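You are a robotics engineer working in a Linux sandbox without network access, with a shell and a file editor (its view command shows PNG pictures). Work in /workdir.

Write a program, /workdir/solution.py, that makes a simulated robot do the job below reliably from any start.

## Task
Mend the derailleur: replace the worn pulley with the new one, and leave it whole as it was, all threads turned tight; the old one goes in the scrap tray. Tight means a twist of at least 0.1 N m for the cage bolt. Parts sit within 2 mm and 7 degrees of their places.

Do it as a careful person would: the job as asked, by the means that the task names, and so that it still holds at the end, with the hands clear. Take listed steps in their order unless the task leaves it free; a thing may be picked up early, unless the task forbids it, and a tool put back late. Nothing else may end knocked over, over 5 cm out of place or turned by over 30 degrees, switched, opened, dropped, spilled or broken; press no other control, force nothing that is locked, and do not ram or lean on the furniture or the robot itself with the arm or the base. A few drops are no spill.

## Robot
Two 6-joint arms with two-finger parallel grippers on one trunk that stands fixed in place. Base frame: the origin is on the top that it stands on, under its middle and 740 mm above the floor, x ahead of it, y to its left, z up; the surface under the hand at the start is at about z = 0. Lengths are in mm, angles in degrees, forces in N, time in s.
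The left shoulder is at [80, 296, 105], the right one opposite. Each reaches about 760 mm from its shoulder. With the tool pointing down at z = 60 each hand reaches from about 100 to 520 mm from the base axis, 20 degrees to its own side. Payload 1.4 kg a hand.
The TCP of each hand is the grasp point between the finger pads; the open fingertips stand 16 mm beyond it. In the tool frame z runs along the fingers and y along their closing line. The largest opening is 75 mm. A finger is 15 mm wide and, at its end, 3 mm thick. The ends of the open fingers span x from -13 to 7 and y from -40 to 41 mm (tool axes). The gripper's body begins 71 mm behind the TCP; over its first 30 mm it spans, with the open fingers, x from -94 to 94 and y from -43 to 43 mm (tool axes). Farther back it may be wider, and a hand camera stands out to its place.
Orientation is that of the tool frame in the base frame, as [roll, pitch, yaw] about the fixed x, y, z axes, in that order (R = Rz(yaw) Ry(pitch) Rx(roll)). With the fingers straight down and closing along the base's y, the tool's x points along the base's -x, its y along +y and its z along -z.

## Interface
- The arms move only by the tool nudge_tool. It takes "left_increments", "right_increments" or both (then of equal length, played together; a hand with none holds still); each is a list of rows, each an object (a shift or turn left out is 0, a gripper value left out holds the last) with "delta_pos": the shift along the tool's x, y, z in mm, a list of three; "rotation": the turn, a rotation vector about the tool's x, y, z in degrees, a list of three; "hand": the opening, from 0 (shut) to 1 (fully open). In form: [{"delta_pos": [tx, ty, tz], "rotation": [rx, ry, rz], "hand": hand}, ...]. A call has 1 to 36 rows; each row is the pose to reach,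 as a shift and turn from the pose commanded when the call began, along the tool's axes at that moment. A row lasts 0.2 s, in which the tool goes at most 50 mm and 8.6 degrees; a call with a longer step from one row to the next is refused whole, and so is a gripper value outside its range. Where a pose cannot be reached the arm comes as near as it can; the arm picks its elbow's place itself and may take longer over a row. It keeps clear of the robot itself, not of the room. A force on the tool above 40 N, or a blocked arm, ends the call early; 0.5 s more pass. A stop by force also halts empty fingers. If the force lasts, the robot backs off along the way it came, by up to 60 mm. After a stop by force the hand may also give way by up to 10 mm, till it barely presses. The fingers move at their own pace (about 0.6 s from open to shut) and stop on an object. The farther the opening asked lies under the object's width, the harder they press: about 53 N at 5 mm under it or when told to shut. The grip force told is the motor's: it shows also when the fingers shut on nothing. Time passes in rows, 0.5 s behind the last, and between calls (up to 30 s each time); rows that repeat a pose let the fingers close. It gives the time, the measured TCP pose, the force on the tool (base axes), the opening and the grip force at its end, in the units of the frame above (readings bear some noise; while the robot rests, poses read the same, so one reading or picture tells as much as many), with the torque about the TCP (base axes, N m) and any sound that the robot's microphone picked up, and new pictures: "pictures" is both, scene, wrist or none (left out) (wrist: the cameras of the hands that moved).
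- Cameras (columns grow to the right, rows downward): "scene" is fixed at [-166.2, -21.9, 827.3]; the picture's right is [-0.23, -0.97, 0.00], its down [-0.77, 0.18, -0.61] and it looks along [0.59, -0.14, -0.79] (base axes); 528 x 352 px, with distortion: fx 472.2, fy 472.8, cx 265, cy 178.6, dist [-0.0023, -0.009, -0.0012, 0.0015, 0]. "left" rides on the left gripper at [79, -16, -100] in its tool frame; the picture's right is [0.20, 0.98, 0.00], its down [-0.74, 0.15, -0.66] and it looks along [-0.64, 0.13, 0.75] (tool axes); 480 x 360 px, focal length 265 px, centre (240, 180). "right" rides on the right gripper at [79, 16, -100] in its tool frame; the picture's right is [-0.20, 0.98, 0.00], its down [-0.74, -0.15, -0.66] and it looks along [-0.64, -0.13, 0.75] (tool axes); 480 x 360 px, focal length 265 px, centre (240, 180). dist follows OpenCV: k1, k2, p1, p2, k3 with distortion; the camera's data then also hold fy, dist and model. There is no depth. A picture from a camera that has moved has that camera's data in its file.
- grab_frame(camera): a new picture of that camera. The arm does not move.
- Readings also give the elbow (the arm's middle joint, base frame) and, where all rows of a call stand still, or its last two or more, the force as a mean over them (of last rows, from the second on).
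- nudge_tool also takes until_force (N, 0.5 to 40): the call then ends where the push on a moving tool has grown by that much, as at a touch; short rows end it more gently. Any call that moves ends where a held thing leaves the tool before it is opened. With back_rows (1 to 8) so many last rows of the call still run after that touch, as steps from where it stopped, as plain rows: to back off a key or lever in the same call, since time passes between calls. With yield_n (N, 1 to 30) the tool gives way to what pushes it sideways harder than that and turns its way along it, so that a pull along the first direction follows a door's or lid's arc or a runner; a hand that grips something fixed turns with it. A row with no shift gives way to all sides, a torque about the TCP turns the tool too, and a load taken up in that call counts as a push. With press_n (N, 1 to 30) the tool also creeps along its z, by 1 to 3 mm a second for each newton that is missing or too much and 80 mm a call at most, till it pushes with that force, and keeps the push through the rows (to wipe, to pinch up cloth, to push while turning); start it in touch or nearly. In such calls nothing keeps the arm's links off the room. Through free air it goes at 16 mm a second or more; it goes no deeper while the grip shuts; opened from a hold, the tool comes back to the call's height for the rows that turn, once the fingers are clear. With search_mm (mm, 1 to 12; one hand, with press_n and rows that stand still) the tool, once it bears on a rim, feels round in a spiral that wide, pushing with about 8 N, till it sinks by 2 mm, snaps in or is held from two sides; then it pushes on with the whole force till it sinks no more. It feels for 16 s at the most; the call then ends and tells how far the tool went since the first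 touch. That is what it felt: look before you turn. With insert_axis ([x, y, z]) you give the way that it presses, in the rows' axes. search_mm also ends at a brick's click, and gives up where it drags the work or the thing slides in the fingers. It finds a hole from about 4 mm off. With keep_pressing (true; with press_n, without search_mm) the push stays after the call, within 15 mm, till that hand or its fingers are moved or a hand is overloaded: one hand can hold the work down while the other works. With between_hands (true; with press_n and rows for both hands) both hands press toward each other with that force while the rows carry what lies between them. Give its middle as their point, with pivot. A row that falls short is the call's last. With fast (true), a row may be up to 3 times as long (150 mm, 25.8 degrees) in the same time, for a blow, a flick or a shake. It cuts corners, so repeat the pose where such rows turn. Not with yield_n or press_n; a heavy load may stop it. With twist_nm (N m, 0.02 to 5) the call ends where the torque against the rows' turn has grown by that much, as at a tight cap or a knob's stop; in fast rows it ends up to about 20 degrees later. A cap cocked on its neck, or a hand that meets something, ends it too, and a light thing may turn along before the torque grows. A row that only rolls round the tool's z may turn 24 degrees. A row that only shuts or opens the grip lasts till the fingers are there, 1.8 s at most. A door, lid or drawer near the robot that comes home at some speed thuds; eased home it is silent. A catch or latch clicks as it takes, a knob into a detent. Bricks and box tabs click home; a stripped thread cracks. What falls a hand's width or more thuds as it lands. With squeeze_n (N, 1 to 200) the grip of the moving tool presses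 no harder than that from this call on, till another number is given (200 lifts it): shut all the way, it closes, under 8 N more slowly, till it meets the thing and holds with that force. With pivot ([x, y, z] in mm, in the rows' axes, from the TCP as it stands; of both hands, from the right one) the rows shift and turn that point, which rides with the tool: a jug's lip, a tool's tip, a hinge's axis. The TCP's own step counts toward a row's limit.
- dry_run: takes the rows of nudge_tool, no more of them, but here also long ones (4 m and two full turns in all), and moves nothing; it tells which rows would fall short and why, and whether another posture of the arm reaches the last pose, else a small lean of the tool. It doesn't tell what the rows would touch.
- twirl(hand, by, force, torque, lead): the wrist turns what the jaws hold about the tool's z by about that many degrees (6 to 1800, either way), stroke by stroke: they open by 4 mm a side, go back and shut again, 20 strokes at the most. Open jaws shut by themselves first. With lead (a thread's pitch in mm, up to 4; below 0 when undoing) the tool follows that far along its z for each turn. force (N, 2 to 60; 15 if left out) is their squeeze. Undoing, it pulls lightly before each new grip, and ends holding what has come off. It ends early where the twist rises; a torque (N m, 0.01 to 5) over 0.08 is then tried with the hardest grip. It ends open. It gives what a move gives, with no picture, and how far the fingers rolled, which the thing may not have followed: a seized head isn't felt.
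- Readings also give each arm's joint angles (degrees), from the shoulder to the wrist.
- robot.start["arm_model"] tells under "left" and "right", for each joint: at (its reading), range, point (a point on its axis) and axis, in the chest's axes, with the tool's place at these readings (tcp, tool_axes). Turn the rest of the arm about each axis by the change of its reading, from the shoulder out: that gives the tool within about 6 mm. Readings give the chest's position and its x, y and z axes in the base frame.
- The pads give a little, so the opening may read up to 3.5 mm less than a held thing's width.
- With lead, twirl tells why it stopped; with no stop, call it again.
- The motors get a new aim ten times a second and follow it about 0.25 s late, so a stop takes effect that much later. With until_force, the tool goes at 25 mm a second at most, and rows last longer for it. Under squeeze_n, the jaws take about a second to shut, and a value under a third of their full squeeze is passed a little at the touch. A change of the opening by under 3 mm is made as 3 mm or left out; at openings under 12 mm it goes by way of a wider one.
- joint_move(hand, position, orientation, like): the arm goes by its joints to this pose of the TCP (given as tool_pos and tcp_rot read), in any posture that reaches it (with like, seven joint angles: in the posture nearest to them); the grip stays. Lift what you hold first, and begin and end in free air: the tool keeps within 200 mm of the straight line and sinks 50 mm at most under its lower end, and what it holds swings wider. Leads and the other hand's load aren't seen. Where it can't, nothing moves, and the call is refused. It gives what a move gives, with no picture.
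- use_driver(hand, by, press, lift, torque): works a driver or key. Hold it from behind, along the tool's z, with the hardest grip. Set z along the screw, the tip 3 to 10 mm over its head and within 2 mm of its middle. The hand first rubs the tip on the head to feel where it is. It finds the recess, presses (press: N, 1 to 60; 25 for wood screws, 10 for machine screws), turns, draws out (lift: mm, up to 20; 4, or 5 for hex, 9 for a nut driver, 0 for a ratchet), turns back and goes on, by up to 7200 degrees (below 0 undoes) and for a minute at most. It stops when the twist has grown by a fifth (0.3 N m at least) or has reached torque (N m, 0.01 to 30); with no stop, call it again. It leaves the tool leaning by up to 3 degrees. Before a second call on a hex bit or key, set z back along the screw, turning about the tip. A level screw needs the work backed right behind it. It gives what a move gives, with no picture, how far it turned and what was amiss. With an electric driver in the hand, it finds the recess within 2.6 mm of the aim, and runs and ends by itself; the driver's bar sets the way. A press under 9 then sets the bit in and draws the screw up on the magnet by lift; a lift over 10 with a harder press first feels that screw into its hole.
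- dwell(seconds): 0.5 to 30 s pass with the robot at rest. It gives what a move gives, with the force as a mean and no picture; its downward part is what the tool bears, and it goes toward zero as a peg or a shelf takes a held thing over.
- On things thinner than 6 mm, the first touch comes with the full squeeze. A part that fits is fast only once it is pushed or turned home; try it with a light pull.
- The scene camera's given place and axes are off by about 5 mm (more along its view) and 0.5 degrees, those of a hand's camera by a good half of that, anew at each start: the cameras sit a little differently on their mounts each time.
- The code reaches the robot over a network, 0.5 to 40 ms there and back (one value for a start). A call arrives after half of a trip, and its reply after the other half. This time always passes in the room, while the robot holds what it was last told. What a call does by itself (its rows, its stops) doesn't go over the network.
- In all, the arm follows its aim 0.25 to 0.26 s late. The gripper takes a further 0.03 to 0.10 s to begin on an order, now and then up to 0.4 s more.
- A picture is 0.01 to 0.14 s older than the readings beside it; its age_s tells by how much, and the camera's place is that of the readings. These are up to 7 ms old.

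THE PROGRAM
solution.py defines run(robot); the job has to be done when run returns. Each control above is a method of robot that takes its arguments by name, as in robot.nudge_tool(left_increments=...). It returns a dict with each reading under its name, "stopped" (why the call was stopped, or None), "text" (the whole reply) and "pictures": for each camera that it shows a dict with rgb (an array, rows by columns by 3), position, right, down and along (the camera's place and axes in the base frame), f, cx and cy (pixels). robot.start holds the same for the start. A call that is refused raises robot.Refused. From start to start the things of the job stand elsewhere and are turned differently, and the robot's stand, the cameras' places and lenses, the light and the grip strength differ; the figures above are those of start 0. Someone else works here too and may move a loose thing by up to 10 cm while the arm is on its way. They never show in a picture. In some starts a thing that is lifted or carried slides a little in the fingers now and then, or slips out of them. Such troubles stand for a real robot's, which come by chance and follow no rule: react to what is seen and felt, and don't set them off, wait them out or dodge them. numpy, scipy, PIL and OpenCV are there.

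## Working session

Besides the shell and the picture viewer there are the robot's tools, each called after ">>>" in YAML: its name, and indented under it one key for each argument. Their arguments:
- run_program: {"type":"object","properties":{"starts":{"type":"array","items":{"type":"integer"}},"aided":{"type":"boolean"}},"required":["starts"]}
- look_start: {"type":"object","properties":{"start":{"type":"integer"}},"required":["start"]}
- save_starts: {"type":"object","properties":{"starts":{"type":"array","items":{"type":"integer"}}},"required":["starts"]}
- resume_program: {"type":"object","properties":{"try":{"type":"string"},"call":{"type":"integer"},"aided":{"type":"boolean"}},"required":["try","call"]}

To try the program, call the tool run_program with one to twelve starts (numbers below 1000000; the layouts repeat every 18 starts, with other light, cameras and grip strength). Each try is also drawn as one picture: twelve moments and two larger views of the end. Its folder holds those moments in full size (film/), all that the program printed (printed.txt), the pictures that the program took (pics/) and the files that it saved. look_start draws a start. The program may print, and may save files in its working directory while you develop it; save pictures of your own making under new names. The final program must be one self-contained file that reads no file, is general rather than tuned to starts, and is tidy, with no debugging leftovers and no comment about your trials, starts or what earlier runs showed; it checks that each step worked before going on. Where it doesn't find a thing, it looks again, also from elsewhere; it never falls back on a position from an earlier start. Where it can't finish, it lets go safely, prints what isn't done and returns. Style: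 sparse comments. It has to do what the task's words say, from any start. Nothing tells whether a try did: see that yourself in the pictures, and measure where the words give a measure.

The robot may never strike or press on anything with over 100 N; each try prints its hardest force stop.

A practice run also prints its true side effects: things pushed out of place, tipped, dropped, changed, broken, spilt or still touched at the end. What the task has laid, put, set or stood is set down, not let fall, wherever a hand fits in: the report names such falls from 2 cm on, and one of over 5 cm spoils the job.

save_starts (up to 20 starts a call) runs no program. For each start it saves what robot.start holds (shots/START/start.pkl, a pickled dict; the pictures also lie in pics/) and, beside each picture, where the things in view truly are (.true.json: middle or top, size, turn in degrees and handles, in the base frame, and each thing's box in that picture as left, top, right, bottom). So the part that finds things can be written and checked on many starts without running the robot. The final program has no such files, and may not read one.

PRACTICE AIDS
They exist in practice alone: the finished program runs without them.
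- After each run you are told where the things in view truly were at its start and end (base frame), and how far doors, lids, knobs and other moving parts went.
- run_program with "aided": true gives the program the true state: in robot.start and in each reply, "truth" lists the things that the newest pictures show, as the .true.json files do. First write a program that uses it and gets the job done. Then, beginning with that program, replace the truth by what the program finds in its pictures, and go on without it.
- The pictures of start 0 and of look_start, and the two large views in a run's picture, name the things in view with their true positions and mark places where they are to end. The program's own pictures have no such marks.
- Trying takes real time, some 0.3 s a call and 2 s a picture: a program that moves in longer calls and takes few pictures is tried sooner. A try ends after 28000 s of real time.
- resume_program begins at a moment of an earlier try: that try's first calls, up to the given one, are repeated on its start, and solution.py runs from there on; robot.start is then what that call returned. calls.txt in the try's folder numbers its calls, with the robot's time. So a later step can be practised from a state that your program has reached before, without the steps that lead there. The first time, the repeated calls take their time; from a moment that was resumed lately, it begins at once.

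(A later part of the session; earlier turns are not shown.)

>>> run_program:
  starts: [777052,144,145,146,147,148,149,150,151,152]

```text
start 777052: the program ran to its end; ended at 1031 s after 812 calls; force stops 0; side effects: none; picture: runs/094_start777052/film.png
truly, at the start (base frame, mm): guide pulley middle [270.0, -273.0, 67.0], turned -45.0 degrees; new pulley middle [503.0, -437.0, 17.0], turned -10.0 degrees; cage plate middle [296.0, -298.0, 80.0], turned -45.0 degrees; cage bolt middle [270.0, -273.0, 75.0], turned -45.0 degrees; cage bolt middle [321.0, -324.0, 75.0], turned -45.0 degrees; worn pulley middle [321.0, -324.0, 67.0], turned -45.0 degrees; scrap tray top [154.0, -100.0, 4.0], turned -45.0 degrees; derailleur parts board middle [516.0, -416.0, 26.0], turned -47.0 degrees; hex driver middle [592.0, -440.0, 84.0], turned -47.0 degrees; derailleur leaflet middle [377.0, -40.0, 133.0], turned -44.0 degrees; scrap tray middle [154.0, -100.0, 13.0], turned -45.0 degrees
truly, at the end (base frame, mm): guide pulley middle [270.0, -273.0, 67.0], turned -45.0 degrees; new pulley middle [321.0, -324.0, 67.0], turned 70.0 degrees; cage plate middle [295.0, -299.0, 80.0], turned -45.0 degrees; cage bolt middle [270.0, -273.0, 75.0], turned -110.0 degrees; cage bolt middle [321.0, -324.0, 75.0], turned -85.0 degrees; worn pulley middle [159.0, -95.0, 9.0], turned 35.0 degrees; scrap tray top [154.0, -100.0, 4.0], turned -45.0 degrees; derailleur leaflet middle [377.0, -40.0, 133.0], turned -44.0 degrees; derailleur parts board middle [516.0, -416.0, 26.0], turned -47.0 degrees; hex driver middle [592.0, -440.0, 84.0], turned -47.0 degrees; scrap tray middle [154.0, -100.0, 13.0], turned -45.0 degrees
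A cage bolt holds a twist of 0.14 N m.
A cage bolt holds a twist of 0.17 N m.

start 144: the program ran to its end; ended at 1066 s after 836 calls; force stops 0; side effects: none; picture: runs/094_start144/film.png
truly, at the start (base frame, mm): guide pulley middle [341.0, -203.0, 67.0], turned -45.0 degrees; new pulley middle [472.0, -211.0, 5.0], turned -21.0 degrees; cage plate middle [366.0, -228.0, 80.0], turned -45.0 degrees; cage bolt middle [341.0, -202.0, 75.0], turned -45.0 degrees; cage bolt middle [392.0, -253.0, 75.0], turned -45.0 degrees; worn pulley middle [392.0, -254.0, 67.0], turned -45.0 degrees; scrap tray top [225.0, -30.0, 4.0], turned -45.0 degrees; derailleur parts board middle [539.0, -408.0, 26.0], turned -22.0 degrees; hex driver middle [619.0, -397.0, 84.0], turned -22.0 degrees; derailleur leaflet middle [624.0, -85.0, 133.0], turned -55.0 degrees; scrap tray middle [225.0, -30.0, 13.0], turned -45.0 degrees
truly, at the end (base frame, mm): guide pulley middle [341.0, -203.0, 67.0], turned -45.0 degrees; new pulley middle [392.0, -253.0, 67.0], turned -8.0 degrees; cage plate middle [366.0, -228.0, 80.0], turned -45.0 degrees; cage bolt middle [341.0, -202.0, 75.0], turned -67.0 degrees; cage bolt middle [392.0, -253.0, 75.0], turned -133.0 degrees; worn pulley middle [232.0, -33.0, 9.0], turned 15.0 degrees; scrap tray top [225.0, -30.0, 4.0], turned -45.0 degrees; scrap tray middle [225.0, -30.0, 13.0], turned -45.0 degrees; derailleur parts board middle [539.0, -408.0, 26.0], turned -22.0 degrees; derailleur leaflet middle [624.0, -85.0, 133.0], turned -55.0 degrees; hex driver middle [619.0, -397.0, 84.0], turned -22.0 degrees
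A cage bolt holds a twist of 0.17 N m.
A cage bolt holds a twist of 0.15 N m.

start 145: the program ran to its end; ended at 983 s after 773 calls; force stops 0; side effects: none; picture: runs/094_start145/film.png
truly, at the start (base frame, mm): guide pulley middle [341.0, -203.0, 67.0], turned -45.0 degrees; new pulley middle [360.0, -281.0, 5.0], turned -11.0 degrees; cage plate middle [366.0, -228.0, 80.0], turned -45.0 degrees; cage bolt middle [341.0, -202.0, 75.0], turned -45.0 degrees; cage bolt middle [392.0, -253.0, 75.0], turned -45.0 degrees; worn pulley middle [392.0, -254.0, 67.0], turned -45.0 degrees; scrap tray top [225.0, -30.0, 4.0], turned -45.0 degrees; derailleur parts board middle [564.0, -419.0, 26.0], turned -66.0 degrees; scrap tray middle [225.0, -30.0, 13.0], turned -45.0 degrees; derailleur leaflet middle [567.0, 33.0, 133.0], turned -36.0 degrees
truly, at the end (base frame, mm): guide pulley middle [341.0, -203.0, 67.0], turned -45.0 degrees; new pulley middle [391.0, -253.0, 67.0], turned 110.0 degrees; cage plate middle [366.0, -228.0, 80.0], turned -46.0 degrees; cage bolt middle [341.0, -202.0, 75.0], turned -154.0 degrees; worn pulley middle [224.0, -26.0, 9.0], turned 13.0 degrees; scrap tray top [225.0, -30.0, 4.0], turned -45.0 degrees; scrap tray middle [225.0, -30.0, 13.0], turned -45.0 degrees; derailleur parts board middle [564.0, -419.0, 26.0], turned -66.0 degrees; derailleur leaflet middle [567.0, 33.0, 133.0], turned -36.0 degrees; hex driver middle [629.0, -467.0, 84.0], turned -66.0 degrees
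A cage bolt holds a twist of 0.16 N m.
A cage bolt holds a twist of 0.15 N m.

start 146: the program ran to its end; ended at 993 s after 778 calls; force stops 0; side effects: none; picture: runs/094_start146/film.png
truly, at the start (base frame, mm): guide pulley middle [270.0, -273.0, 67.0], turned -45.0 degrees; new pulley middle [421.0, -321.0, 13.0], turned 100.0 degrees; cage plate middle [296.0, -298.0, 80.0], turned -45.0 degrees; cage bolt middle [270.0, -273.0, 75.0], turned -45.0 degrees; cage bolt middle [321.0, -324.0, 75.0], turned -45.0 degrees; worn pulley middle [321.0, -324.0, 67.0], turned -45.0 degrees; scrap tray top [154.0, -100.0, 4.0], turned -45.0 degrees; derailleur parts board middle [523.0, -426.0, 26.0], turned -15.0 degrees; hex driver middle [601.0, -406.0, 84.0], turned -15.0 degrees; derailleur leaflet middle [568.0, -86.0, 133.0], turned -48.0 degrees; scrap tray middle [154.0, -100.0, 13.0], turned -45.0 degrees
truly, at the end (base frame, mm): guide pulley middle [270.0, -273.0, 67.0], turned -45.0 degrees; new pulley middle [321.0, -323.0, 67.0], turned 50.0 degrees; cage plate middle [296.0, -299.0, 80.0], turned -46.0 degrees; cage bolt middle [270.0, -273.0, 75.0], turned -121.0 degrees; cage bolt middle [321.0, -324.0, 75.0], turned -72.0 degrees; worn pulley middle [157.0, -96.0, 9.0], turned 31.0 degrees; scrap tray top [154.0, -100.0, 4.0], turned -45.0 degrees; derailleur parts board middle [523.0, -426.0, 26.0], turned -15.0 degrees; hex driver middle [601.0, -406.0, 84.0], turned -15.0 degrees; scrap tray middle [154.0, -100.0, 13.0], turned -45.0 degrees; derailleur leaflet middle [568.0, -86.0, 133.0], turned -48.0 degrees
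A cage bolt holds a twist of 0.16 N m.
A cage bolt holds a twist of 0.14 N m.

start 147: the program ran to its end; ended at 1067 s after 858 calls; force stops 0; side effects: none; picture: runs/094_start147/film.png
truly, at the start (base frame, mm): guide pulley middle [341.0, -273.0, 67.0], turned -45.0 degrees; new pulley middle [492.0, -462.0, 16.0], turned -62.0 degrees; cage plate middle [366.0, -298.0, 80.0], turned -45.0 degrees; cage bolt middle [341.0, -273.0, 75.0], turned -45.0 degrees; cage bolt middle [392.0, -324.0, 75.0], turned -45.0 degrees; worn pulley middle [392.0, -324.0, 67.0], turned -45.0 degrees; scrap tray top [225.0, -100.0, 4.0], turned -45.0 degrees; derailleur parts board middle [618.0, -437.0, 26.0], turned -30.0 degrees; scrap tray middle [225.0, -100.0, 13.0], turned -45.0 degrees; hex driver middle [698.0, -438.0, 84.0], turned -30.0 degrees; derailleur leaflet middle [566.0, -1.0, 133.0], turned -52.0 degrees
truly, at the end (base frame, mm): guide pulley middle [341.0, -273.0, 67.0], turned -45.0 degrees; new pulley middle [392.0, -325.0, 67.0], turned -90.0 degrees; cage plate middle [366.0, -298.0, 80.0], turned -46.0 degrees; worn pulley middle [229.0, -100.0, 9.0], turned 20.0 degrees; scrap tray top [225.0, -100.0, 4.0], turned -45.0 degrees; derailleur leaflet middle [566.0, -1.0, 133.0], turned -52.0 degrees; scrap tray middle [225.0, -100.0, 13.0], turned -45.0 degrees; derailleur parts board middle [618.0, -437.0, 26.0], turned -30.0 degrees
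A cage bolt holds a twist of 0.18 N m.
A cage bolt holds a twist of 0.18 N m.

start 148: the program ran to its end; ended at 1120 s after 886 calls; force stops 0; side effects: none; picture: runs/094_start148/film.png
truly, at the start (base frame, mm): guide pulley middle [341.0, -203.0, 67.0], turned -45.0 degrees; new pulley middle [604.0, -416.0, 17.0], turned -34.0 degrees; cage plate middle [366.0, -228.0, 80.0], turned -45.0 degrees; cage bolt middle [341.0, -202.0, 75.0], turned -45.0 degrees; cage bolt middle [392.0, -253.0, 75.0], turned -45.0 degrees; worn pulley middle [392.0, -254.0, 67.0], turned -45.0 degrees; scrap tray top [225.0, -30.0, 4.0], turned -45.0 degrees; derailleur parts board middle [550.0, -446.0, 26.0], turned -81.0 degrees; hex driver middle [600.0, -509.0, 84.0], turned -81.0 degrees; scrap tray middle [225.0, -30.0, 13.0], turned -45.0 degrees; derailleur leaflet middle [602.0, 13.0, 133.0], turned -39.0 degrees
truly, at the end (base frame, mm): guide pulley middle [341.0, -203.0, 67.0], turned -45.0 degrees; new pulley middle [392.0, -253.0, 67.0], turned -10.0 degrees; cage plate middle [366.0, -228.0, 80.0], turned -46.0 degrees; cage bolt middle [341.0, -202.0, 75.0], turned -146.0 degrees; cage bolt middle [392.0, -253.0, 75.0], turned -134.0 degrees; worn pulley middle [230.0, -29.0, 9.0], turned 16.0 degrees; scrap tray top [225.0, -30.0, 4.0], turned -45.0 degrees; scrap tray middle [225.0, -30.0, 13.0], turned -45.0 degrees; derailleur parts board middle [550.0, -446.0, 26.0], turned -81.0 degrees; hex driver middle [600.0, -509.0, 84.0], turned -81.0 degrees; derailleur leaflet middle [602.0, 13.0, 133.0], turned -39.0 degrees
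A cage bolt holds a twist of 0.17 N m.
A cage bolt holds a twist of 0.15 N m.

start 149: the program ran to its end; ended at 917 s after 736 calls; force stops 0; side effects: none; picture: runs/094_start149/film.png
truly, at the start (base frame, mm): guide pulley middle [341.0, -203.0, 67.0], turned -45.0 degrees; new pulley middle [493.0, -222.0, 5.0], turned 134.0 degrees; cage plate middle [366.0, -228.0, 80.0], turned -45.0 degrees; cage bolt middle [341.0, -202.0, 75.0], turned -45.0 degrees; cage bolt middle [392.0, -253.0, 75.0], turned -45.0 degrees; worn pulley middle [392.0, -254.0, 67.0], turned -45.0 degrees; scrap tray top [225.0, -30.0, 4.0], turned -45.0 degrees; derailleur parts board middle [604.0, -381.0, 26.0], turned -29.0 degrees; hex driver middle [685.0, -380.0, 84.0], turned -29.0 degrees; derailleur leaflet middle [512.0, 65.0, 133.0], turned -30.0 degrees; scrap tray middle [225.0, -30.0, 13.0], turned -45.0 degrees
truly, at the end (base frame, mm): guide pulley middle [341.0, -203.0, 67.0], turned -45.0 degrees; new pulley middle [391.0, -253.0, 67.0], turned 137.0 degrees; cage plate middle [366.0, -228.0, 80.0], turned -45.0 degrees; cage bolt middle [341.0, -202.0, 75.0], turned -169.0 degrees; cage bolt middle [392.0, -253.0, 75.0], turned -166.0 degrees; worn pulley middle [228.0, -31.0, 9.0], turned 15.0 degrees; scrap tray top [225.0, -30.0, 4.0], turned -45.0 degrees; derailleur leaflet middle [512.0, 65.0, 133.0], turned -30.0 degrees; scrap tray middle [225.0, -30.0, 13.0], turned -45.0 degrees; derailleur parts board middle [604.0, -381.0, 26.0], turned -29.0 degrees
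A cage bolt holds a twist of 0.17 N m.
A cage bolt holds a twist of 0.14 N m.

start 150: the program ran to its end; ended at 1085 s after 841 calls; force stops 0; side effects: none; picture: runs/094_start150/film.png
truly, at the start (base frame, mm): guide pulley middle [306.0, -238.0, 67.0], turned -45.0 degrees; new pulley middle [274.0, -368.0, 5.0], turned -166.0 degrees; cage plate middle [331.0, -263.0, 80.0], turned -45.0 degrees; cage bolt middle [356.0, -288.0, 75.0], turned -45.0 degrees; worn pulley middle [357.0, -289.0, 67.0], turned -45.0 degrees; scrap tray top [190.0, -65.0, 4.0], turned -45.0 degrees; derailleur parts board middle [596.0, -371.0, 26.0], turned -41.0 degrees; hex driver middle [675.0, -387.0, 84.0], turned -41.0 degrees; derailleur leaflet middle [585.0, -59.0, 133.0], turned -44.0 degrees; scrap tray middle [190.0, -65.0, 13.0], turned -45.0 degrees
truly, at the end (base frame, mm): guide pulley middle [306.0, -238.0, 67.0], turned -45.0 degrees; new pulley middle [356.0, -289.0, 67.0], turned -149.0 degrees; cage plate middle [331.0, -263.0, 80.0], turned -46.0 degrees; worn pulley middle [190.0, -68.0, 9.0], turned 28.0 degrees; scrap tray top [189.0, -65.0, 4.0], turned -45.0 degrees; derailleur leaflet middle [585.0, -59.0, 133.0], turned -44.0 degrees; scrap tray middle [189.0, -65.0, 13.0], turned -45.0 degrees; derailleur parts board middle [596.0, -371.0, 26.0], turned -41.0 degrees
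A cage bolt holds a twist of 0.17 N m.
A cage bolt holds a twist of 0.17 N m.

start 151: the program ran to its end; ended at 1072 s after 859 calls; force stops 0; side effects: none; picture: runs/094_start151/film.png
truly, at the start (base frame, mm): guide pulley middle [341.0, -203.0, 67.0], turned -45.0 degrees; new pulley middle [395.0, -304.0, 5.0], turned -155.0 degrees; cage plate middle [366.0, -228.0, 80.0], turned -45.0 degrees; cage bolt middle [341.0, -202.0, 75.0], turned -45.0 degrees; cage bolt middle [392.0, -253.0, 75.0], turned -45.0 degrees; worn pulley middle [392.0, -254.0, 67.0], turned -45.0 degrees; scrap tray top [225.0, -30.0, 4.0], turned -45.0 degrees; derailleur parts board middle [637.0, -373.0, 26.0], turned -58.0 degrees; hex driver middle [708.0, -412.0, 84.0], turned -58.0 degrees; scrap tray middle [225.0, -30.0, 13.0], turned -45.0 degrees; derailleur leaflet middle [580.0, 29.0, 133.0], turned -39.0 degrees
truly, at the end (base frame, mm): guide pulley middle [341.0, -203.0, 67.0], turned -45.0 degrees; new pulley middle [392.0, -253.0, 67.0], turned -98.0 degrees; cage plate middle [366.0, -227.0, 80.0], turned -46.0 degrees; cage bolt middle [341.0, -202.0, 75.0], turned -158.0 degrees; cage bolt middle [392.0, -253.0, 75.0], turned -137.0 degrees; worn pulley middle [227.0, -33.0, 9.0], turned 15.0 degrees; scrap tray top [225.0, -30.0, 4.0], turned -45.0 degrees; scrap tray middle [225.0, -30.0, 13.0], turned -45.0 degrees; derailleur leaflet middle [580.0, 29.0, 133.0], turned -39.0 degrees; derailleur parts board middle [637.0, -373.0, 26.0], turned -58.0 degrees
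A cage bolt holds a twist of 0.17 N m.
A cage bolt holds a twist of 0.17 N m.

start 152: the program ran to its end; ended at 1157 s after 941 calls; force stops 0; side effects: none; picture: runs/094_start152/film.png
truly, at the start (base frame, mm): guide pulley middle [341.0, -203.0, 67.0], turned -45.0 degrees; new pulley middle [291.0, -319.0, 5.0], turned -126.0 degrees; cage plate middle [366.0, -228.0, 80.0], turned -45.0 degrees; cage bolt middle [341.0, -202.0, 75.0], turned -45.0 degrees; cage bolt middle [392.0, -253.0, 75.0], turned -45.0 degrees; worn pulley middle [392.0, -254.0, 67.0], turned -45.0 degrees; scrap tray top [225.0, -30.0, 4.0], turned -45.0 degrees; derailleur parts board middle [585.0, -416.0, 26.0], turned -12.0 degrees; scrap tray middle [225.0, -30.0, 13.0], turned -45.0 degrees; derailleur leaflet middle [528.0, 23.0, 133.0], turned -50.0 degrees
truly, at the end (base frame, mm): guide pulley middle [341.0, -203.0, 67.0], turned -45.0 degrees; new pulley middle [391.0, -253.0, 67.0], turned -101.0 degrees; cage plate middle [366.0, -228.0, 80.0], turned -45.0 degrees; cage bolt middle [341.0, -202.0, 75.0], turned -137.0 degrees; cage bolt middle [392.0, -253.0, 75.0], turned -145.0 degrees; worn pulley middle [226.0, -31.0, 9.0], turned 15.0 degrees; derailleur leaflet middle [528.0, 23.0, 133.0], turned -50.0 degrees; scrap tray middle [225.0, -30.0, 13.0], turned -45.0 degrees; derailleur parts board middle [585.0, -416.0, 26.0], turned -12.0 degrees
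Setback: the new pulley slipped out of the fingers.
Setback: the new pulley isn't where it was.
A cage bolt holds a twist of 0.14 N m.
A cage bolt holds a twist of 0.15 N m.
```

```bash
cd /workdir && python3 tmp/ends.py 094
```

```text
(no output)
```

View /workdir/tmp/m.png

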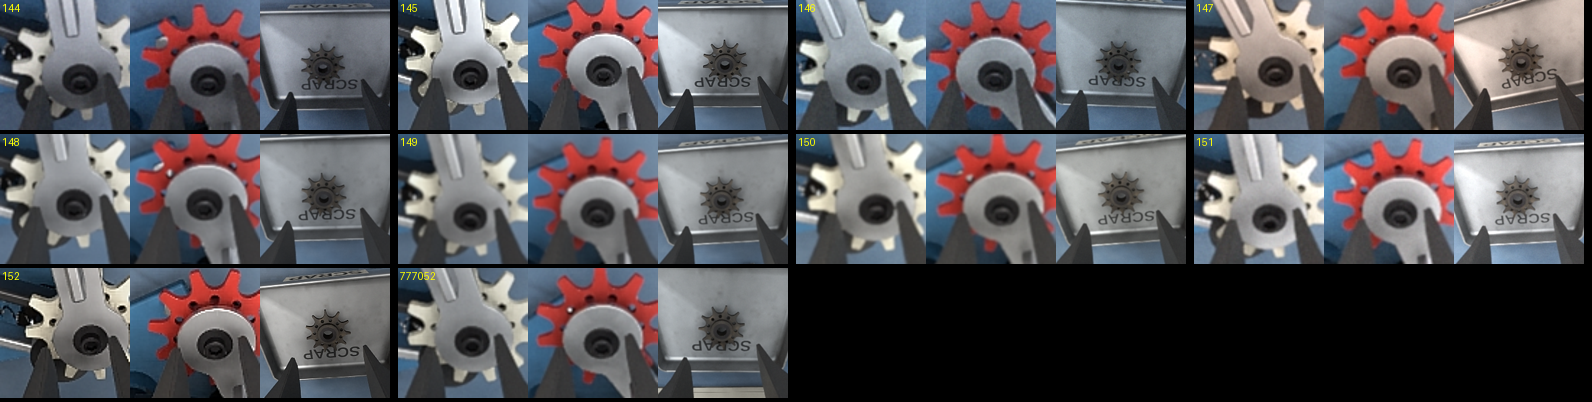

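>>> run_program:
  starts: [153,154,155,156,157,158,159,160,161,485194,719338,264783]

```text
start 153: the program ran to its end; ended at 1067 s after 852 calls; force stops 0; side effects: none; picture: runs/095_start153/film.png
truly, at the start (base frame, mm): guide pulley middle [270.0, -273.0, 67.0], turned -45.0 degrees; new pulley middle [482.0, -320.0, 5.0], turned -40.0 degrees; cage plate middle [296.0, -298.0, 80.0], turned -45.0 degrees; worn pulley middle [321.0, -324.0, 67.0], turned -45.0 degrees; scrap tray top [154.0, -100.0, 4.0], turned -45.0 degrees; derailleur parts board middle [409.0, -526.0, 26.0], turned -73.0 degrees; hex driver middle [468.0, -581.0, 84.0], turned -73.0 degrees; derailleur leaflet middle [514.0, -10.0, 133.0], turned -49.0 degrees; scrap tray middle [154.0, -100.0, 13.0], turned -45.0 degrees
truly, at the end (base frame, mm): guide pulley middle [270.0, -273.0, 67.0], turned -45.0 degrees; new pulley middle [321.0, -324.0, 67.0], turned -36.0 degrees; cage plate middle [296.0, -298.0, 80.0], turned -46.0 degrees; worn pulley middle [156.0, -94.0, 9.0], turned 7.0 degrees; scrap tray top [153.0, -101.0, 4.0], turned -46.0 degrees; derailleur parts board middle [409.0, -526.0, 26.0], turned -73.0 degrees; derailleur leaflet middle [514.0, -10.0, 133.0], turned -49.0 degrees; scrap tray middle [153.0, -101.0, 13.0], turned -46.0 degrees
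Setback: the worn pulley slipped out of the fingers.
A cage bolt holds a twist of 0.13 N m.
A cage bolt holds a twist of 0.15 N m.

start 154: the program ran to its end; ended at 955 s after 735 calls; force stops 0; side effects: none; picture: runs/095_start154/film.png
truly, at the start (base frame, mm): guide pulley middle [270.0, -273.0, 67.0], turned -45.0 degrees; new pulley middle [503.0, -437.0, 17.0], turned -10.0 degrees; cage plate middle [296.0, -298.0, 80.0], turned -45.0 degrees; cage bolt middle [270.0, -273.0, 75.0], turned -45.0 degrees; cage bolt middle [321.0, -324.0, 75.0], turned -45.0 degrees; worn pulley middle [321.0, -324.0, 67.0], turned -45.0 degrees; scrap tray top [154.0, -100.0, 4.0], turned -45.0 degrees; derailleur parts board middle [516.0, -416.0, 26.0], turned -47.0 degrees; hex driver middle [592.0, -440.0, 84.0], turned -47.0 degrees; derailleur leaflet middle [377.0, -40.0, 133.0], turned -44.0 degrees; scrap tray middle [154.0, -100.0, 13.0], turned -45.0 degrees
truly, at the end (base frame, mm): guide pulley middle [270.0, -273.0, 67.0], turned -45.0 degrees; new pulley middle [321.0, -324.0, 67.0], turned 58.0 degrees; cage plate middle [296.0, -299.0, 80.0], turned -45.0 degrees; cage bolt middle [270.0, -273.0, 75.0], turned -164.0 degrees; cage bolt middle [321.0, -324.0, 75.0], turned -123.0 degrees; worn pulley middle [159.0, -94.0, 9.0], turned 29.0 degrees; scrap tray top [154.0, -100.0, 4.0], turned -45.0 degrees; derailleur leaflet middle [377.0, -40.0, 133.0], turned -44.0 degrees; derailleur parts board middle [516.0, -416.0, 26.0], turned -47.0 degrees; hex driver middle [592.0, -440.0, 84.0], turned -47.0 degrees; scrap tray middle [154.0, -100.0, 13.0], turned -45.0 degrees
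A cage bolt holds a twist of 0.18 N m.
A cage bolt holds a twist of 0.18 N m.

start 155: the program ran to its end; ended at 1101 s after 870 calls; force stops 0; side effects: none; picture: runs/095_start155/film.png
truly, at the start (base frame, mm): guide pulley middle [377.0, -238.0, 67.0], turned -45.0 degrees; new pulley middle [647.0, -302.0, 5.0], turned -53.0 degrees; cage plate middle [402.0, -263.0, 80.0], turned -45.0 degrees; cage bolt middle [376.0, -238.0, 75.0], turned -45.0 degrees; cage bolt middle [427.0, -288.0, 75.0], turned -45.0 degrees; worn pulley middle [427.0, -289.0, 67.0], turned -45.0 degrees; derailleur parts board middle [592.0, -471.0, 26.0], turned -21.0 degrees; scrap tray middle [260.0, -65.0, 13.0], turned -45.0 degrees; hex driver middle [672.0, -459.0, 84.0], turned -21.0 degrees; derailleur leaflet middle [564.0, 9.0, 133.0], turned -51.0 degrees
truly, at the end (base frame, mm): guide pulley middle [377.0, -238.0, 67.0], turned -45.0 degrees; new pulley middle [427.0, -289.0, 67.0], turned -16.0 degrees; cage plate middle [401.0, -263.0, 80.0], turned -45.0 degrees; worn pulley middle [263.0, -70.0, 9.0], turned 16.0 degrees; scrap tray middle [260.0, -65.0, 13.0], turned -45.0 degrees; derailleur leaflet middle [564.0, 9.0, 133.0], turned -51.0 degrees; derailleur parts board middle [592.0, -471.0, 26.0], turned -21.0 degrees
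A cage bolt holds a twist of 0.18 N m.
A cage bolt holds a twist of 0.16 N m.

start 156: the program ran to its end; ended at 1124 s after 895 calls; force stops 0; side effects: none; picture: runs/095_start156/film.png
truly, at the start (base frame, mm): guide pulley middle [341.0, -203.0, 67.0], turned -45.0 degrees; new pulley middle [647.0, -268.0, 5.0], turned -127.0 degrees; cage plate middle [366.0, -228.0, 80.0], turned -45.0 degrees; cage bolt middle [341.0, -202.0, 75.0], turned -45.0 degrees; cage bolt middle [392.0, -253.0, 75.0], turned -45.0 degrees; worn pulley middle [392.0, -254.0, 67.0], turned -45.0 degrees; scrap tray top [225.0, -30.0, 4.0], turned -45.0 degrees; derailleur parts board middle [556.0, -418.0, 26.0], turned -65.0 degrees; hex driver middle [621.0, -465.0, 84.0], turned -65.0 degrees; scrap tray middle [225.0, -30.0, 13.0], turned -45.0 degrees; derailleur leaflet middle [567.0, 35.0, 133.0], turned -44.0 degrees
truly, at the end (base frame, mm): guide pulley middle [341.0, -203.0, 67.0], turned -45.0 degrees; new pulley middle [392.0, -253.0, 67.0], turned -81.0 degrees; cage plate middle [366.0, -228.0, 80.0], turned -46.0 degrees; cage bolt middle [341.0, -202.0, 75.0], turned -116.0 degrees; cage bolt middle [392.0, -253.0, 75.0], turned -86.0 degrees; worn pulley middle [227.0, -31.0, 9.0], turned 15.0 degrees; scrap tray top [225.0, -30.0, 4.0], turned -45.0 degrees; scrap tray middle [225.0, -30.0, 13.0], turned -45.0 degrees; derailleur leaflet middle [567.0, 35.0, 133.0], turned -44.0 degrees; derailleur parts board middle [556.0, -418.0, 26.0], turned -65.0 degrees; hex driver middle [621.0, -465.0, 84.0], turned -65.0 degrees
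A cage bolt holds a twist of 0.15 N m.
A cage bolt holds a twist of 0.16 N m.

start 157: the program ran to its end; ended at 1099 s after 888 calls; force stops 0; side effects: none; picture: runs/095_start157/film.png
truly, at the start (base frame, mm): guide pulley middle [341.0, -273.0, 67.0], turned -45.0 degrees; new pulley middle [556.0, -308.0, 5.0], turned 40.0 degrees; cage plate middle [366.0, -298.0, 80.0], turned -45.0 degrees; cage bolt middle [341.0, -273.0, 75.0], turned -45.0 degrees; cage bolt middle [392.0, -324.0, 75.0], turned -45.0 degrees; worn pulley middle [392.0, -324.0, 67.0], turned -45.0 degrees; scrap tray top [225.0, -100.0, 4.0], turned -45.0 degrees; scrap tray middle [225.0, -100.0, 13.0], turned -45.0 degrees; derailleur leaflet middle [560.0, -52.0, 133.0], turned -48.0 degrees; derailleur parts board middle [523.0, -535.0, 26.0], turned -61.0 degrees; hex driver middle [591.0, -578.0, 84.0], turned -61.0 degrees
truly, at the end (base frame, mm): guide pulley middle [341.0, -273.0, 67.0], turned -45.0 degrees; new pulley middle [392.0, -324.0, 67.0], turned -67.0 degrees; cage plate middle [366.0, -298.0, 80.0], turned -46.0 degrees; cage bolt middle [341.0, -273.0, 75.0], turned -86.0 degrees; cage bolt middle [392.0, -324.0, 75.0], turned -74.0 degrees; worn pulley middle [231.0, -102.0, 9.0], turned 15.0 degrees; derailleur leaflet middle [560.0, -52.0, 133.0], turned -48.0 degrees; derailleur parts board middle [523.0, -535.0, 26.0], turned -61.0 degrees; hex driver middle [591.0, -578.0, 84.0], turned -61.0 degrees; scrap tray middle [225.0, -100.0, 13.0], turned -45.0 degrees
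A cage bolt holds a twist of 0.18 N m.
A cage bolt holds a twist of 0.16 N m.

start 158: the program ran to its end; ended at 1066 s after 845 calls; force stops 0; side effects: none; picture: runs/095_start158/film.png
truly, at the start (base frame, mm): guide pulley middle [341.0, -203.0, 67.0], turned -45.0 degrees; new pulley middle [296.0, -323.0, 5.0], turned 93.0 degrees; cage plate middle [366.0, -228.0, 80.0], turned -45.0 degrees; cage bolt middle [392.0, -253.0, 75.0], turned -45.0 degrees; worn pulley middle [392.0, -254.0, 67.0], turned -45.0 degrees; scrap tray top [225.0, -30.0, 4.0], turned -45.0 degrees; derailleur parts board middle [454.0, -421.0, 26.0], turned -46.0 degrees; hex driver middle [531.0, -443.0, 84.0], turned -46.0 degrees; scrap tray middle [225.0, -30.0, 13.0], turned -45.0 degrees; derailleur leaflet middle [649.0, -27.0, 133.0], turned -37.0 degrees
truly, at the end (base frame, mm): guide pulley middle [341.0, -203.0, 67.0], turned -45.0 degrees; new pulley middle [391.0, -253.0, 67.0], turned -157.0 degrees; cage plate middle [366.0, -228.0, 80.0], turned -45.0 degrees; worn pulley middle [225.0, -30.0, 9.0], turned 16.0 degrees; scrap tray top [225.0, -30.0, 4.0], turned -45.0 degrees; derailleur parts board middle [454.0, -421.0, 26.0], turned -46.0 degrees; hex driver middle [531.0, -443.0, 84.0], turned -46.0 degrees; scrap tray middle [225.0, -30.0, 13.0], turned -45.0 degrees; derailleur leaflet middle [649.0, -27.0, 133.0], turned -37.0 degrees
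Setback: the new pulley isn't where it was.
A cage bolt holds a twist of 0.16 N m.
A cage bolt holds a twist of 0.17 N m.

start 159: the program ran to its end; ended at 1125 s after 918 calls; force stops 0; side effects: none; picture: runs/095_start159/film.png
truly, at the start (base frame, mm): guide pulley middle [377.0, -238.0, 67.0], turned -45.0 degrees; new pulley middle [618.0, -342.0, 17.0], turned 154.0 degrees; cage plate middle [402.0, -263.0, 80.0], turned -45.0 degrees; cage bolt middle [376.0, -238.0, 75.0], turned -45.0 degrees; cage bolt middle [427.0, -288.0, 75.0], turned -45.0 degrees; worn pulley middle [427.0, -289.0, 67.0], turned -45.0 degrees; scrap tray top [260.0, -65.0, 4.0], turned -45.0 degrees; derailleur parts board middle [629.0, -331.0, 26.0], turned -41.0 degrees; scrap tray middle [260.0, -65.0, 13.0], turned -45.0 degrees; hex driver middle [709.0, -347.0, 84.0], turned -41.0 degrees; derailleur leaflet middle [600.0, 29.0, 133.0], turned -52.0 degrees
truly, at the end (base frame, mm): guide pulley middle [377.0, -238.0, 67.0], turned -45.0 degrees; new pulley middle [426.0, -288.0, 67.0], turned 173.0 degrees; cage plate middle [401.0, -263.0, 80.0], turned -46.0 degrees; cage bolt middle [376.0, -238.0, 75.0], turned 180.0 degrees; cage bolt middle [427.0, -288.0, 75.0], turned -144.0 degrees; worn pulley middle [266.0, -65.0, 9.0], turned 17.0 degrees; scrap tray top [260.0, -65.0, 4.0], turned -45.0 degrees; scrap tray middle [260.0, -65.0, 13.0], turned -45.0 degrees; derailleur leaflet middle [600.0, 29.0, 133.0], turned -52.0 degrees; derailleur parts board middle [629.0, -331.0, 26.0], turned -41.0 degrees
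Setback: the new pulley slipped out of the fingers.
A cage bolt holds a twist of 0.16 N m.
A cage bolt holds a twist of 0.16 N m.

start 160: the program ran to its end; ended at 1062 s after 851 calls; force stops 0; side effects: none; picture: runs/095_start160/film.png
truly, at the start (base frame, mm): guide pulley middle [341.0, -203.0, 67.0], turned -45.0 degrees; new pulley middle [559.0, -167.0, 5.0], turned -99.0 degrees; cage plate middle [366.0, -228.0, 80.0], turned -45.0 degrees; cage bolt middle [341.0, -202.0, 75.0], turned -45.0 degrees; cage bolt middle [392.0, -253.0, 75.0], turned -45.0 degrees; worn pulley middle [392.0, -254.0, 67.0], turned -45.0 degrees; scrap tray top [225.0, -30.0, 4.0], turned -45.0 degrees; derailleur parts board middle [608.0, -396.0, 26.0], turned -28.0 degrees; hex driver middle [688.0, -393.0, 84.0], turned -28.0 degrees; scrap tray middle [225.0, -30.0, 13.0], turned -45.0 degrees; derailleur leaflet middle [641.0, -33.0, 133.0], turned -44.0 degrees
truly, at the end (base frame, mm): guide pulley middle [341.0, -203.0, 67.0], turned -45.0 degrees; new pulley middle [391.0, -253.0, 67.0], turned 140.0 degrees; cage plate middle [366.0, -228.0, 80.0], turned -46.0 degrees; cage bolt middle [341.0, -202.0, 75.0], turned -110.0 degrees; cage bolt middle [392.0, -253.0, 75.0], turned -158.0 degrees; worn pulley middle [227.0, -30.0, 9.0], turned 15.0 degrees; scrap tray top [225.0, -30.0, 4.0], turned -45.0 degrees; scrap tray middle [225.0, -30.0, 13.0], turned -45.0 degrees; derailleur leaflet middle [641.0, -33.0, 133.0], turned -44.0 degrees; derailleur parts board middle [608.0, -396.0, 26.0], turned -28.0 degrees
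A cage bolt holds a twist of 0.18 N m.
A cage bolt holds a twist of 0.17 N m.

start 161: the program ran to its end; ended at 954 s after 760 calls; force stops 0; side effects: none; picture: runs/095_start161/film.png
truly, at the start (base frame, mm): guide pulley middle [306.0, -238.0, 67.0], turned -45.0 degrees; new pulley middle [409.0, -255.0, 7.0], turned 2.0 degrees; cage plate middle [331.0, -263.0, 80.0], turned -45.0 degrees; cage bolt middle [305.0, -238.0, 75.0], turned -45.0 degrees; cage bolt middle [356.0, -288.0, 75.0], turned -45.0 degrees; worn pulley middle [357.0, -289.0, 67.0], turned -45.0 degrees; scrap tray top [190.0, -65.0, 4.0], turned -45.0 degrees; derailleur parts board middle [574.0, -433.0, 26.0], turned -21.0 degrees; derailleur leaflet middle [472.0, -16.0, 133.0], turned -43.0 degrees; scrap tray middle [190.0, -65.0, 13.0], turned -45.0 degrees
truly, at the end (base frame, mm): guide pulley middle [306.0, -238.0, 67.0], turned -45.0 degrees; new pulley middle [357.0, -288.0, 67.0], turned 1.0 degrees; cage plate middle [331.0, -263.0, 80.0], turned -45.0 degrees; cage bolt middle [305.0, -238.0, 75.0], turned -123.0 degrees; cage bolt middle [356.0, -288.0, 75.0], turned -111.0 degrees; derailleur leaflet middle [472.0, -16.0, 133.0], turned -43.0 degrees; scrap tray middle [190.0, -65.0, 13.0], turned -45.0 degrees; derailleur parts board middle [574.0, -433.0, 26.0], turned -21.0 degrees
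A cage bolt holds a twist of 0.19 N m.
A cage bolt holds a twist of 0.19 N m.

start 485194: the program ran to its end; ended at 1044 s after 863 calls; force stops 0; side effects: none; picture: runs/095_start485194/film.png
truly, at the start (base frame, mm): guide pulley middle [341.0, -203.0, 67.0], turned -45.0 degrees; new pulley middle [604.0, -416.0, 17.0], turned -34.0 degrees; cage plate middle [366.0, -228.0, 80.0], turned -45.0 degrees; cage bolt middle [341.0, -202.0, 75.0], turned -45.0 degrees; cage bolt middle [392.0, -253.0, 75.0], turned -45.0 degrees; worn pulley middle [392.0, -254.0, 67.0], turned -45.0 degrees; scrap tray top [225.0, -30.0, 4.0], turned -45.0 degrees; derailleur parts board middle [550.0, -446.0, 26.0], turned -81.0 degrees; hex driver middle [600.0, -509.0, 84.0], turned -81.0 degrees; scrap tray middle [225.0, -30.0, 13.0], turned -45.0 degrees; derailleur leaflet middle [602.0, 13.0, 133.0], turned -39.0 degrees
truly, at the end (base frame, mm): guide pulley middle [341.0, -203.0, 67.0], turned -45.0 degrees; new pulley middle [392.0, -253.0, 67.0], turned -9.0 degrees; cage plate middle [366.0, -228.0, 80.0], turned -45.0 degrees; cage bolt middle [341.0, -202.0, 75.0], turned -158.0 degrees; cage bolt middle [392.0, -253.0, 75.0], turned -174.0 degrees; worn pulley middle [227.0, -27.0, 9.0], turned 14.0 degrees; scrap tray top [225.0, -30.0, 4.0], turned -45.0 degrees; scrap tray middle [225.0, -30.0, 13.0], turned -45.0 degrees; derailleur parts board middle [550.0, -446.0, 26.0], turned -81.0 degrees; hex driver middle [600.0, -509.0, 84.0], turned -81.0 degrees; derailleur leaflet middle [602.0, 13.0, 133.0], turned -39.0 degrees
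A cage bolt holds a twist of 0.18 N m.
A cage bolt holds a twist of 0.18 N m.

start 719338: the program ran to its end; ended at 1099 s after 864 calls; force stops 0; side effects: none; picture: runs/095_start719338/film.png
truly, at the start (base frame, mm): guide pulley middle [341.0, -203.0, 67.0], turned -45.0 degrees; new pulley middle [604.0, -416.0, 17.0], turned -34.0 degrees; cage plate middle [366.0, -228.0, 80.0], turned -45.0 degrees; cage bolt middle [392.0, -253.0, 75.0], turned -45.0 degrees; worn pulley middle [392.0, -254.0, 67.0], turned -45.0 degrees; scrap tray top [225.0, -30.0, 4.0], turned -45.0 degrees; derailleur parts board middle [550.0, -446.0, 26.0], turned -81.0 degrees; hex driver middle [600.0, -509.0, 84.0], turned -81.0 degrees; scrap tray middle [225.0, -30.0, 13.0], turned -45.0 degrees; derailleur leaflet middle [602.0, 13.0, 133.0], turned -39.0 degrees
truly, at the end (base frame, mm): guide pulley middle [341.0, -203.0, 67.0], turned -45.0 degrees; new pulley middle [392.0, -253.0, 67.0], turned 8.0 degrees; cage plate middle [366.0, -228.0, 80.0], turned -45.0 degrees; worn pulley middle [227.0, -28.0, 9.0], turned 16.0 degrees; scrap tray top [225.0, -30.0, 4.0], turned -45.0 degrees; scrap tray middle [225.0, -30.0, 13.0], turned -45.0 degrees; derailleur parts board middle [550.0, -446.0, 26.0], turned -81.0 degrees; hex driver middle [600.0, -509.0, 84.0], turned -81.0 degrees; derailleur leaflet middle [602.0, 13.0, 133.0], turned -39.0 degrees
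A cage bolt holds a twist of 0.16 N m.
A cage bolt holds a twist of 0.17 N m.

start 264783: the program ran to its end; ended at 962 s after 771 calls; force stops 0; side effects: none; picture: runs/095_start264783/film.png
truly, at the start (base frame, mm): guide pulley middle [341.0, -273.0, 67.0], turned -45.0 degrees; new pulley middle [492.0, -462.0, 16.0], turned -62.0 degrees; cage plate middle [366.0, -298.0, 80.0], turned -45.0 degrees; cage bolt middle [341.0, -273.0, 75.0], turned -45.0 degrees; cage bolt middle [392.0, -324.0, 75.0], turned -45.0 degrees; worn pulley middle [392.0, -324.0, 67.0], turned -45.0 degrees; scrap tray top [225.0, -100.0, 4.0], turned -45.0 degrees; derailleur parts board middle [618.0, -437.0, 26.0], turned -30.0 degrees; scrap tray middle [225.0, -100.0, 13.0], turned -45.0 degrees; hex driver middle [698.0, -438.0, 84.0], turned -30.0 degrees; derailleur leaflet middle [566.0, -1.0, 133.0], turned -52.0 degrees
truly, at the end (base frame, mm): guide pulley middle [341.0, -274.0, 67.0], turned -44.0 degrees; new pulley middle [392.0, -325.0, 67.0], turned -99.0 degrees; cage plate middle [367.0, -299.0, 80.0], turned -46.0 degrees; worn pulley middle [230.0, -101.0, 9.0], turned 15.0 degrees; scrap tray top [225.0, -100.0, 4.0], turned -45.0 degrees; derailleur leaflet middle [566.0, -1.0, 133.0], turned -52.0 degrees; scrap tray middle [225.0, -100.0, 13.0], turned -45.0 degrees; derailleur parts board middle [618.0, -437.0, 26.0], turned -30.0 degrees
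A cage bolt holds a twist of 0.18 N m.
A cage bolt holds a twist of 0.17 N m.
```

```bash
cd /workdir && python3 tmp/ends.py 095; cmp solution.py old/final_094.py && echo same
```

```text
same
```

View /workdir/tmp/m.png

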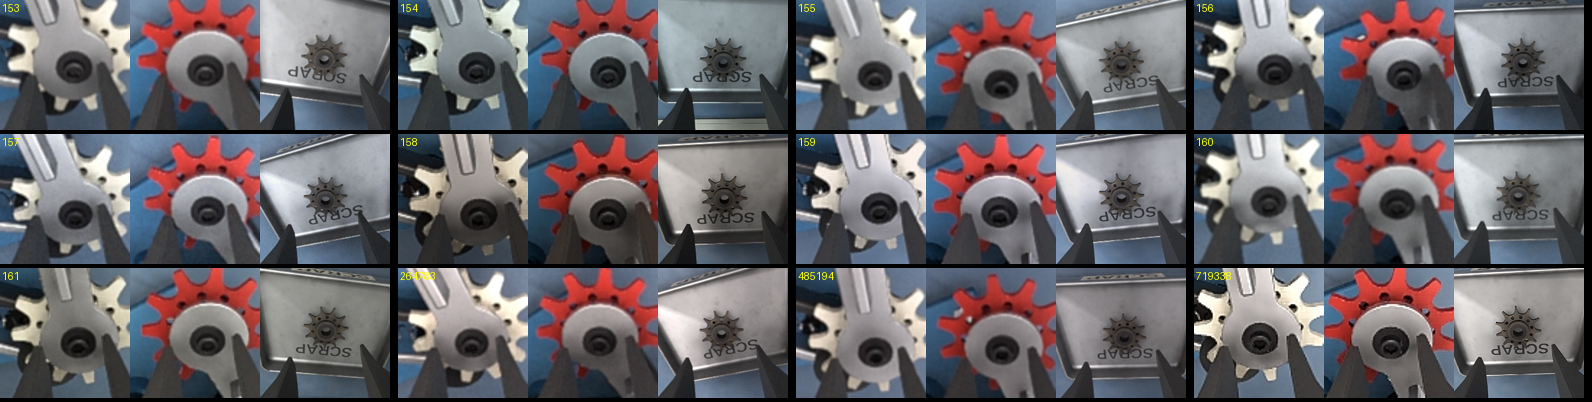

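View /workdir/runs/095_start153/film.png

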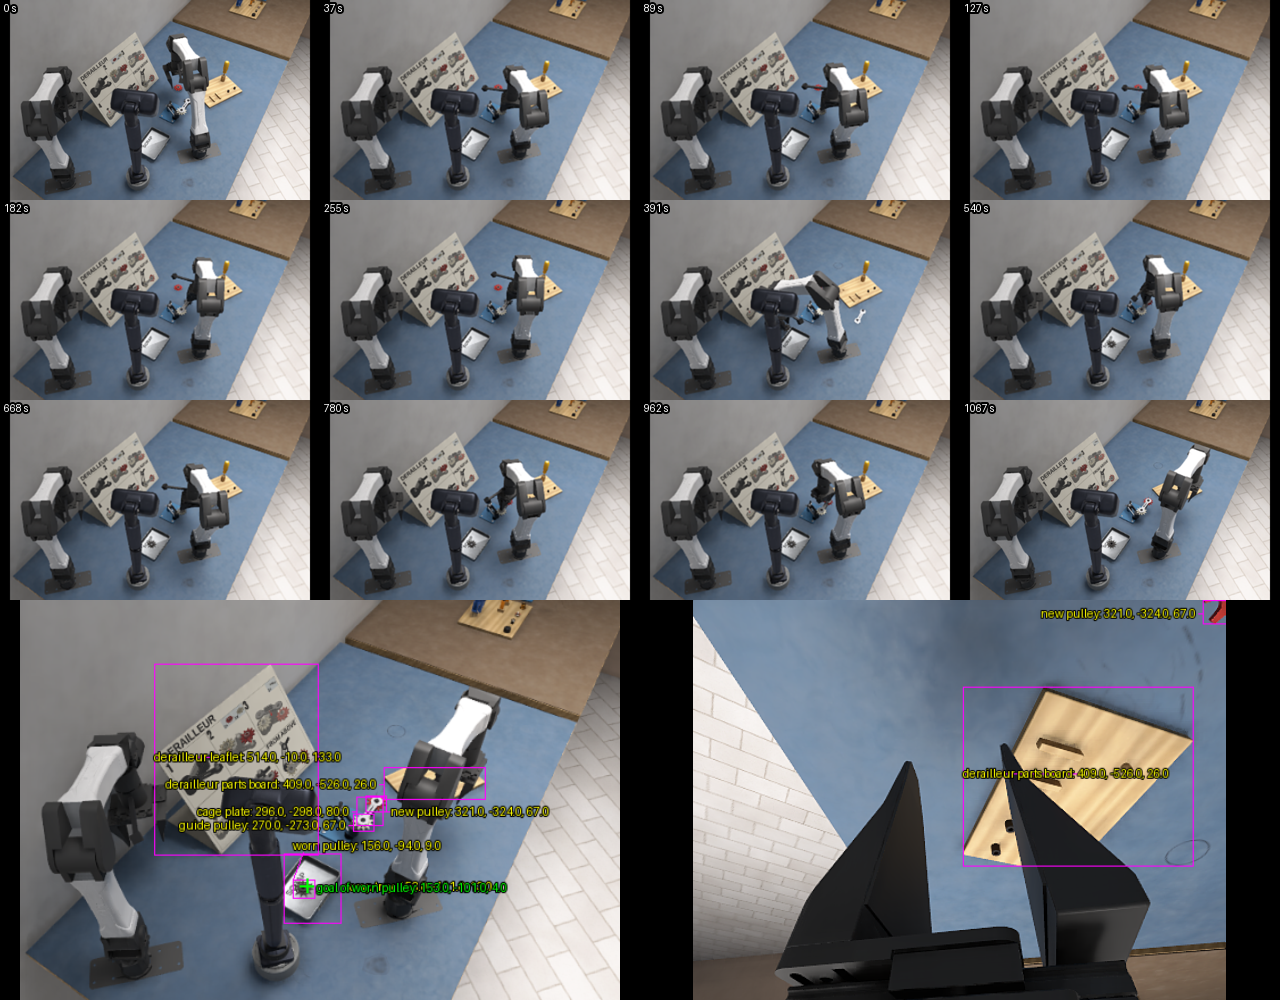

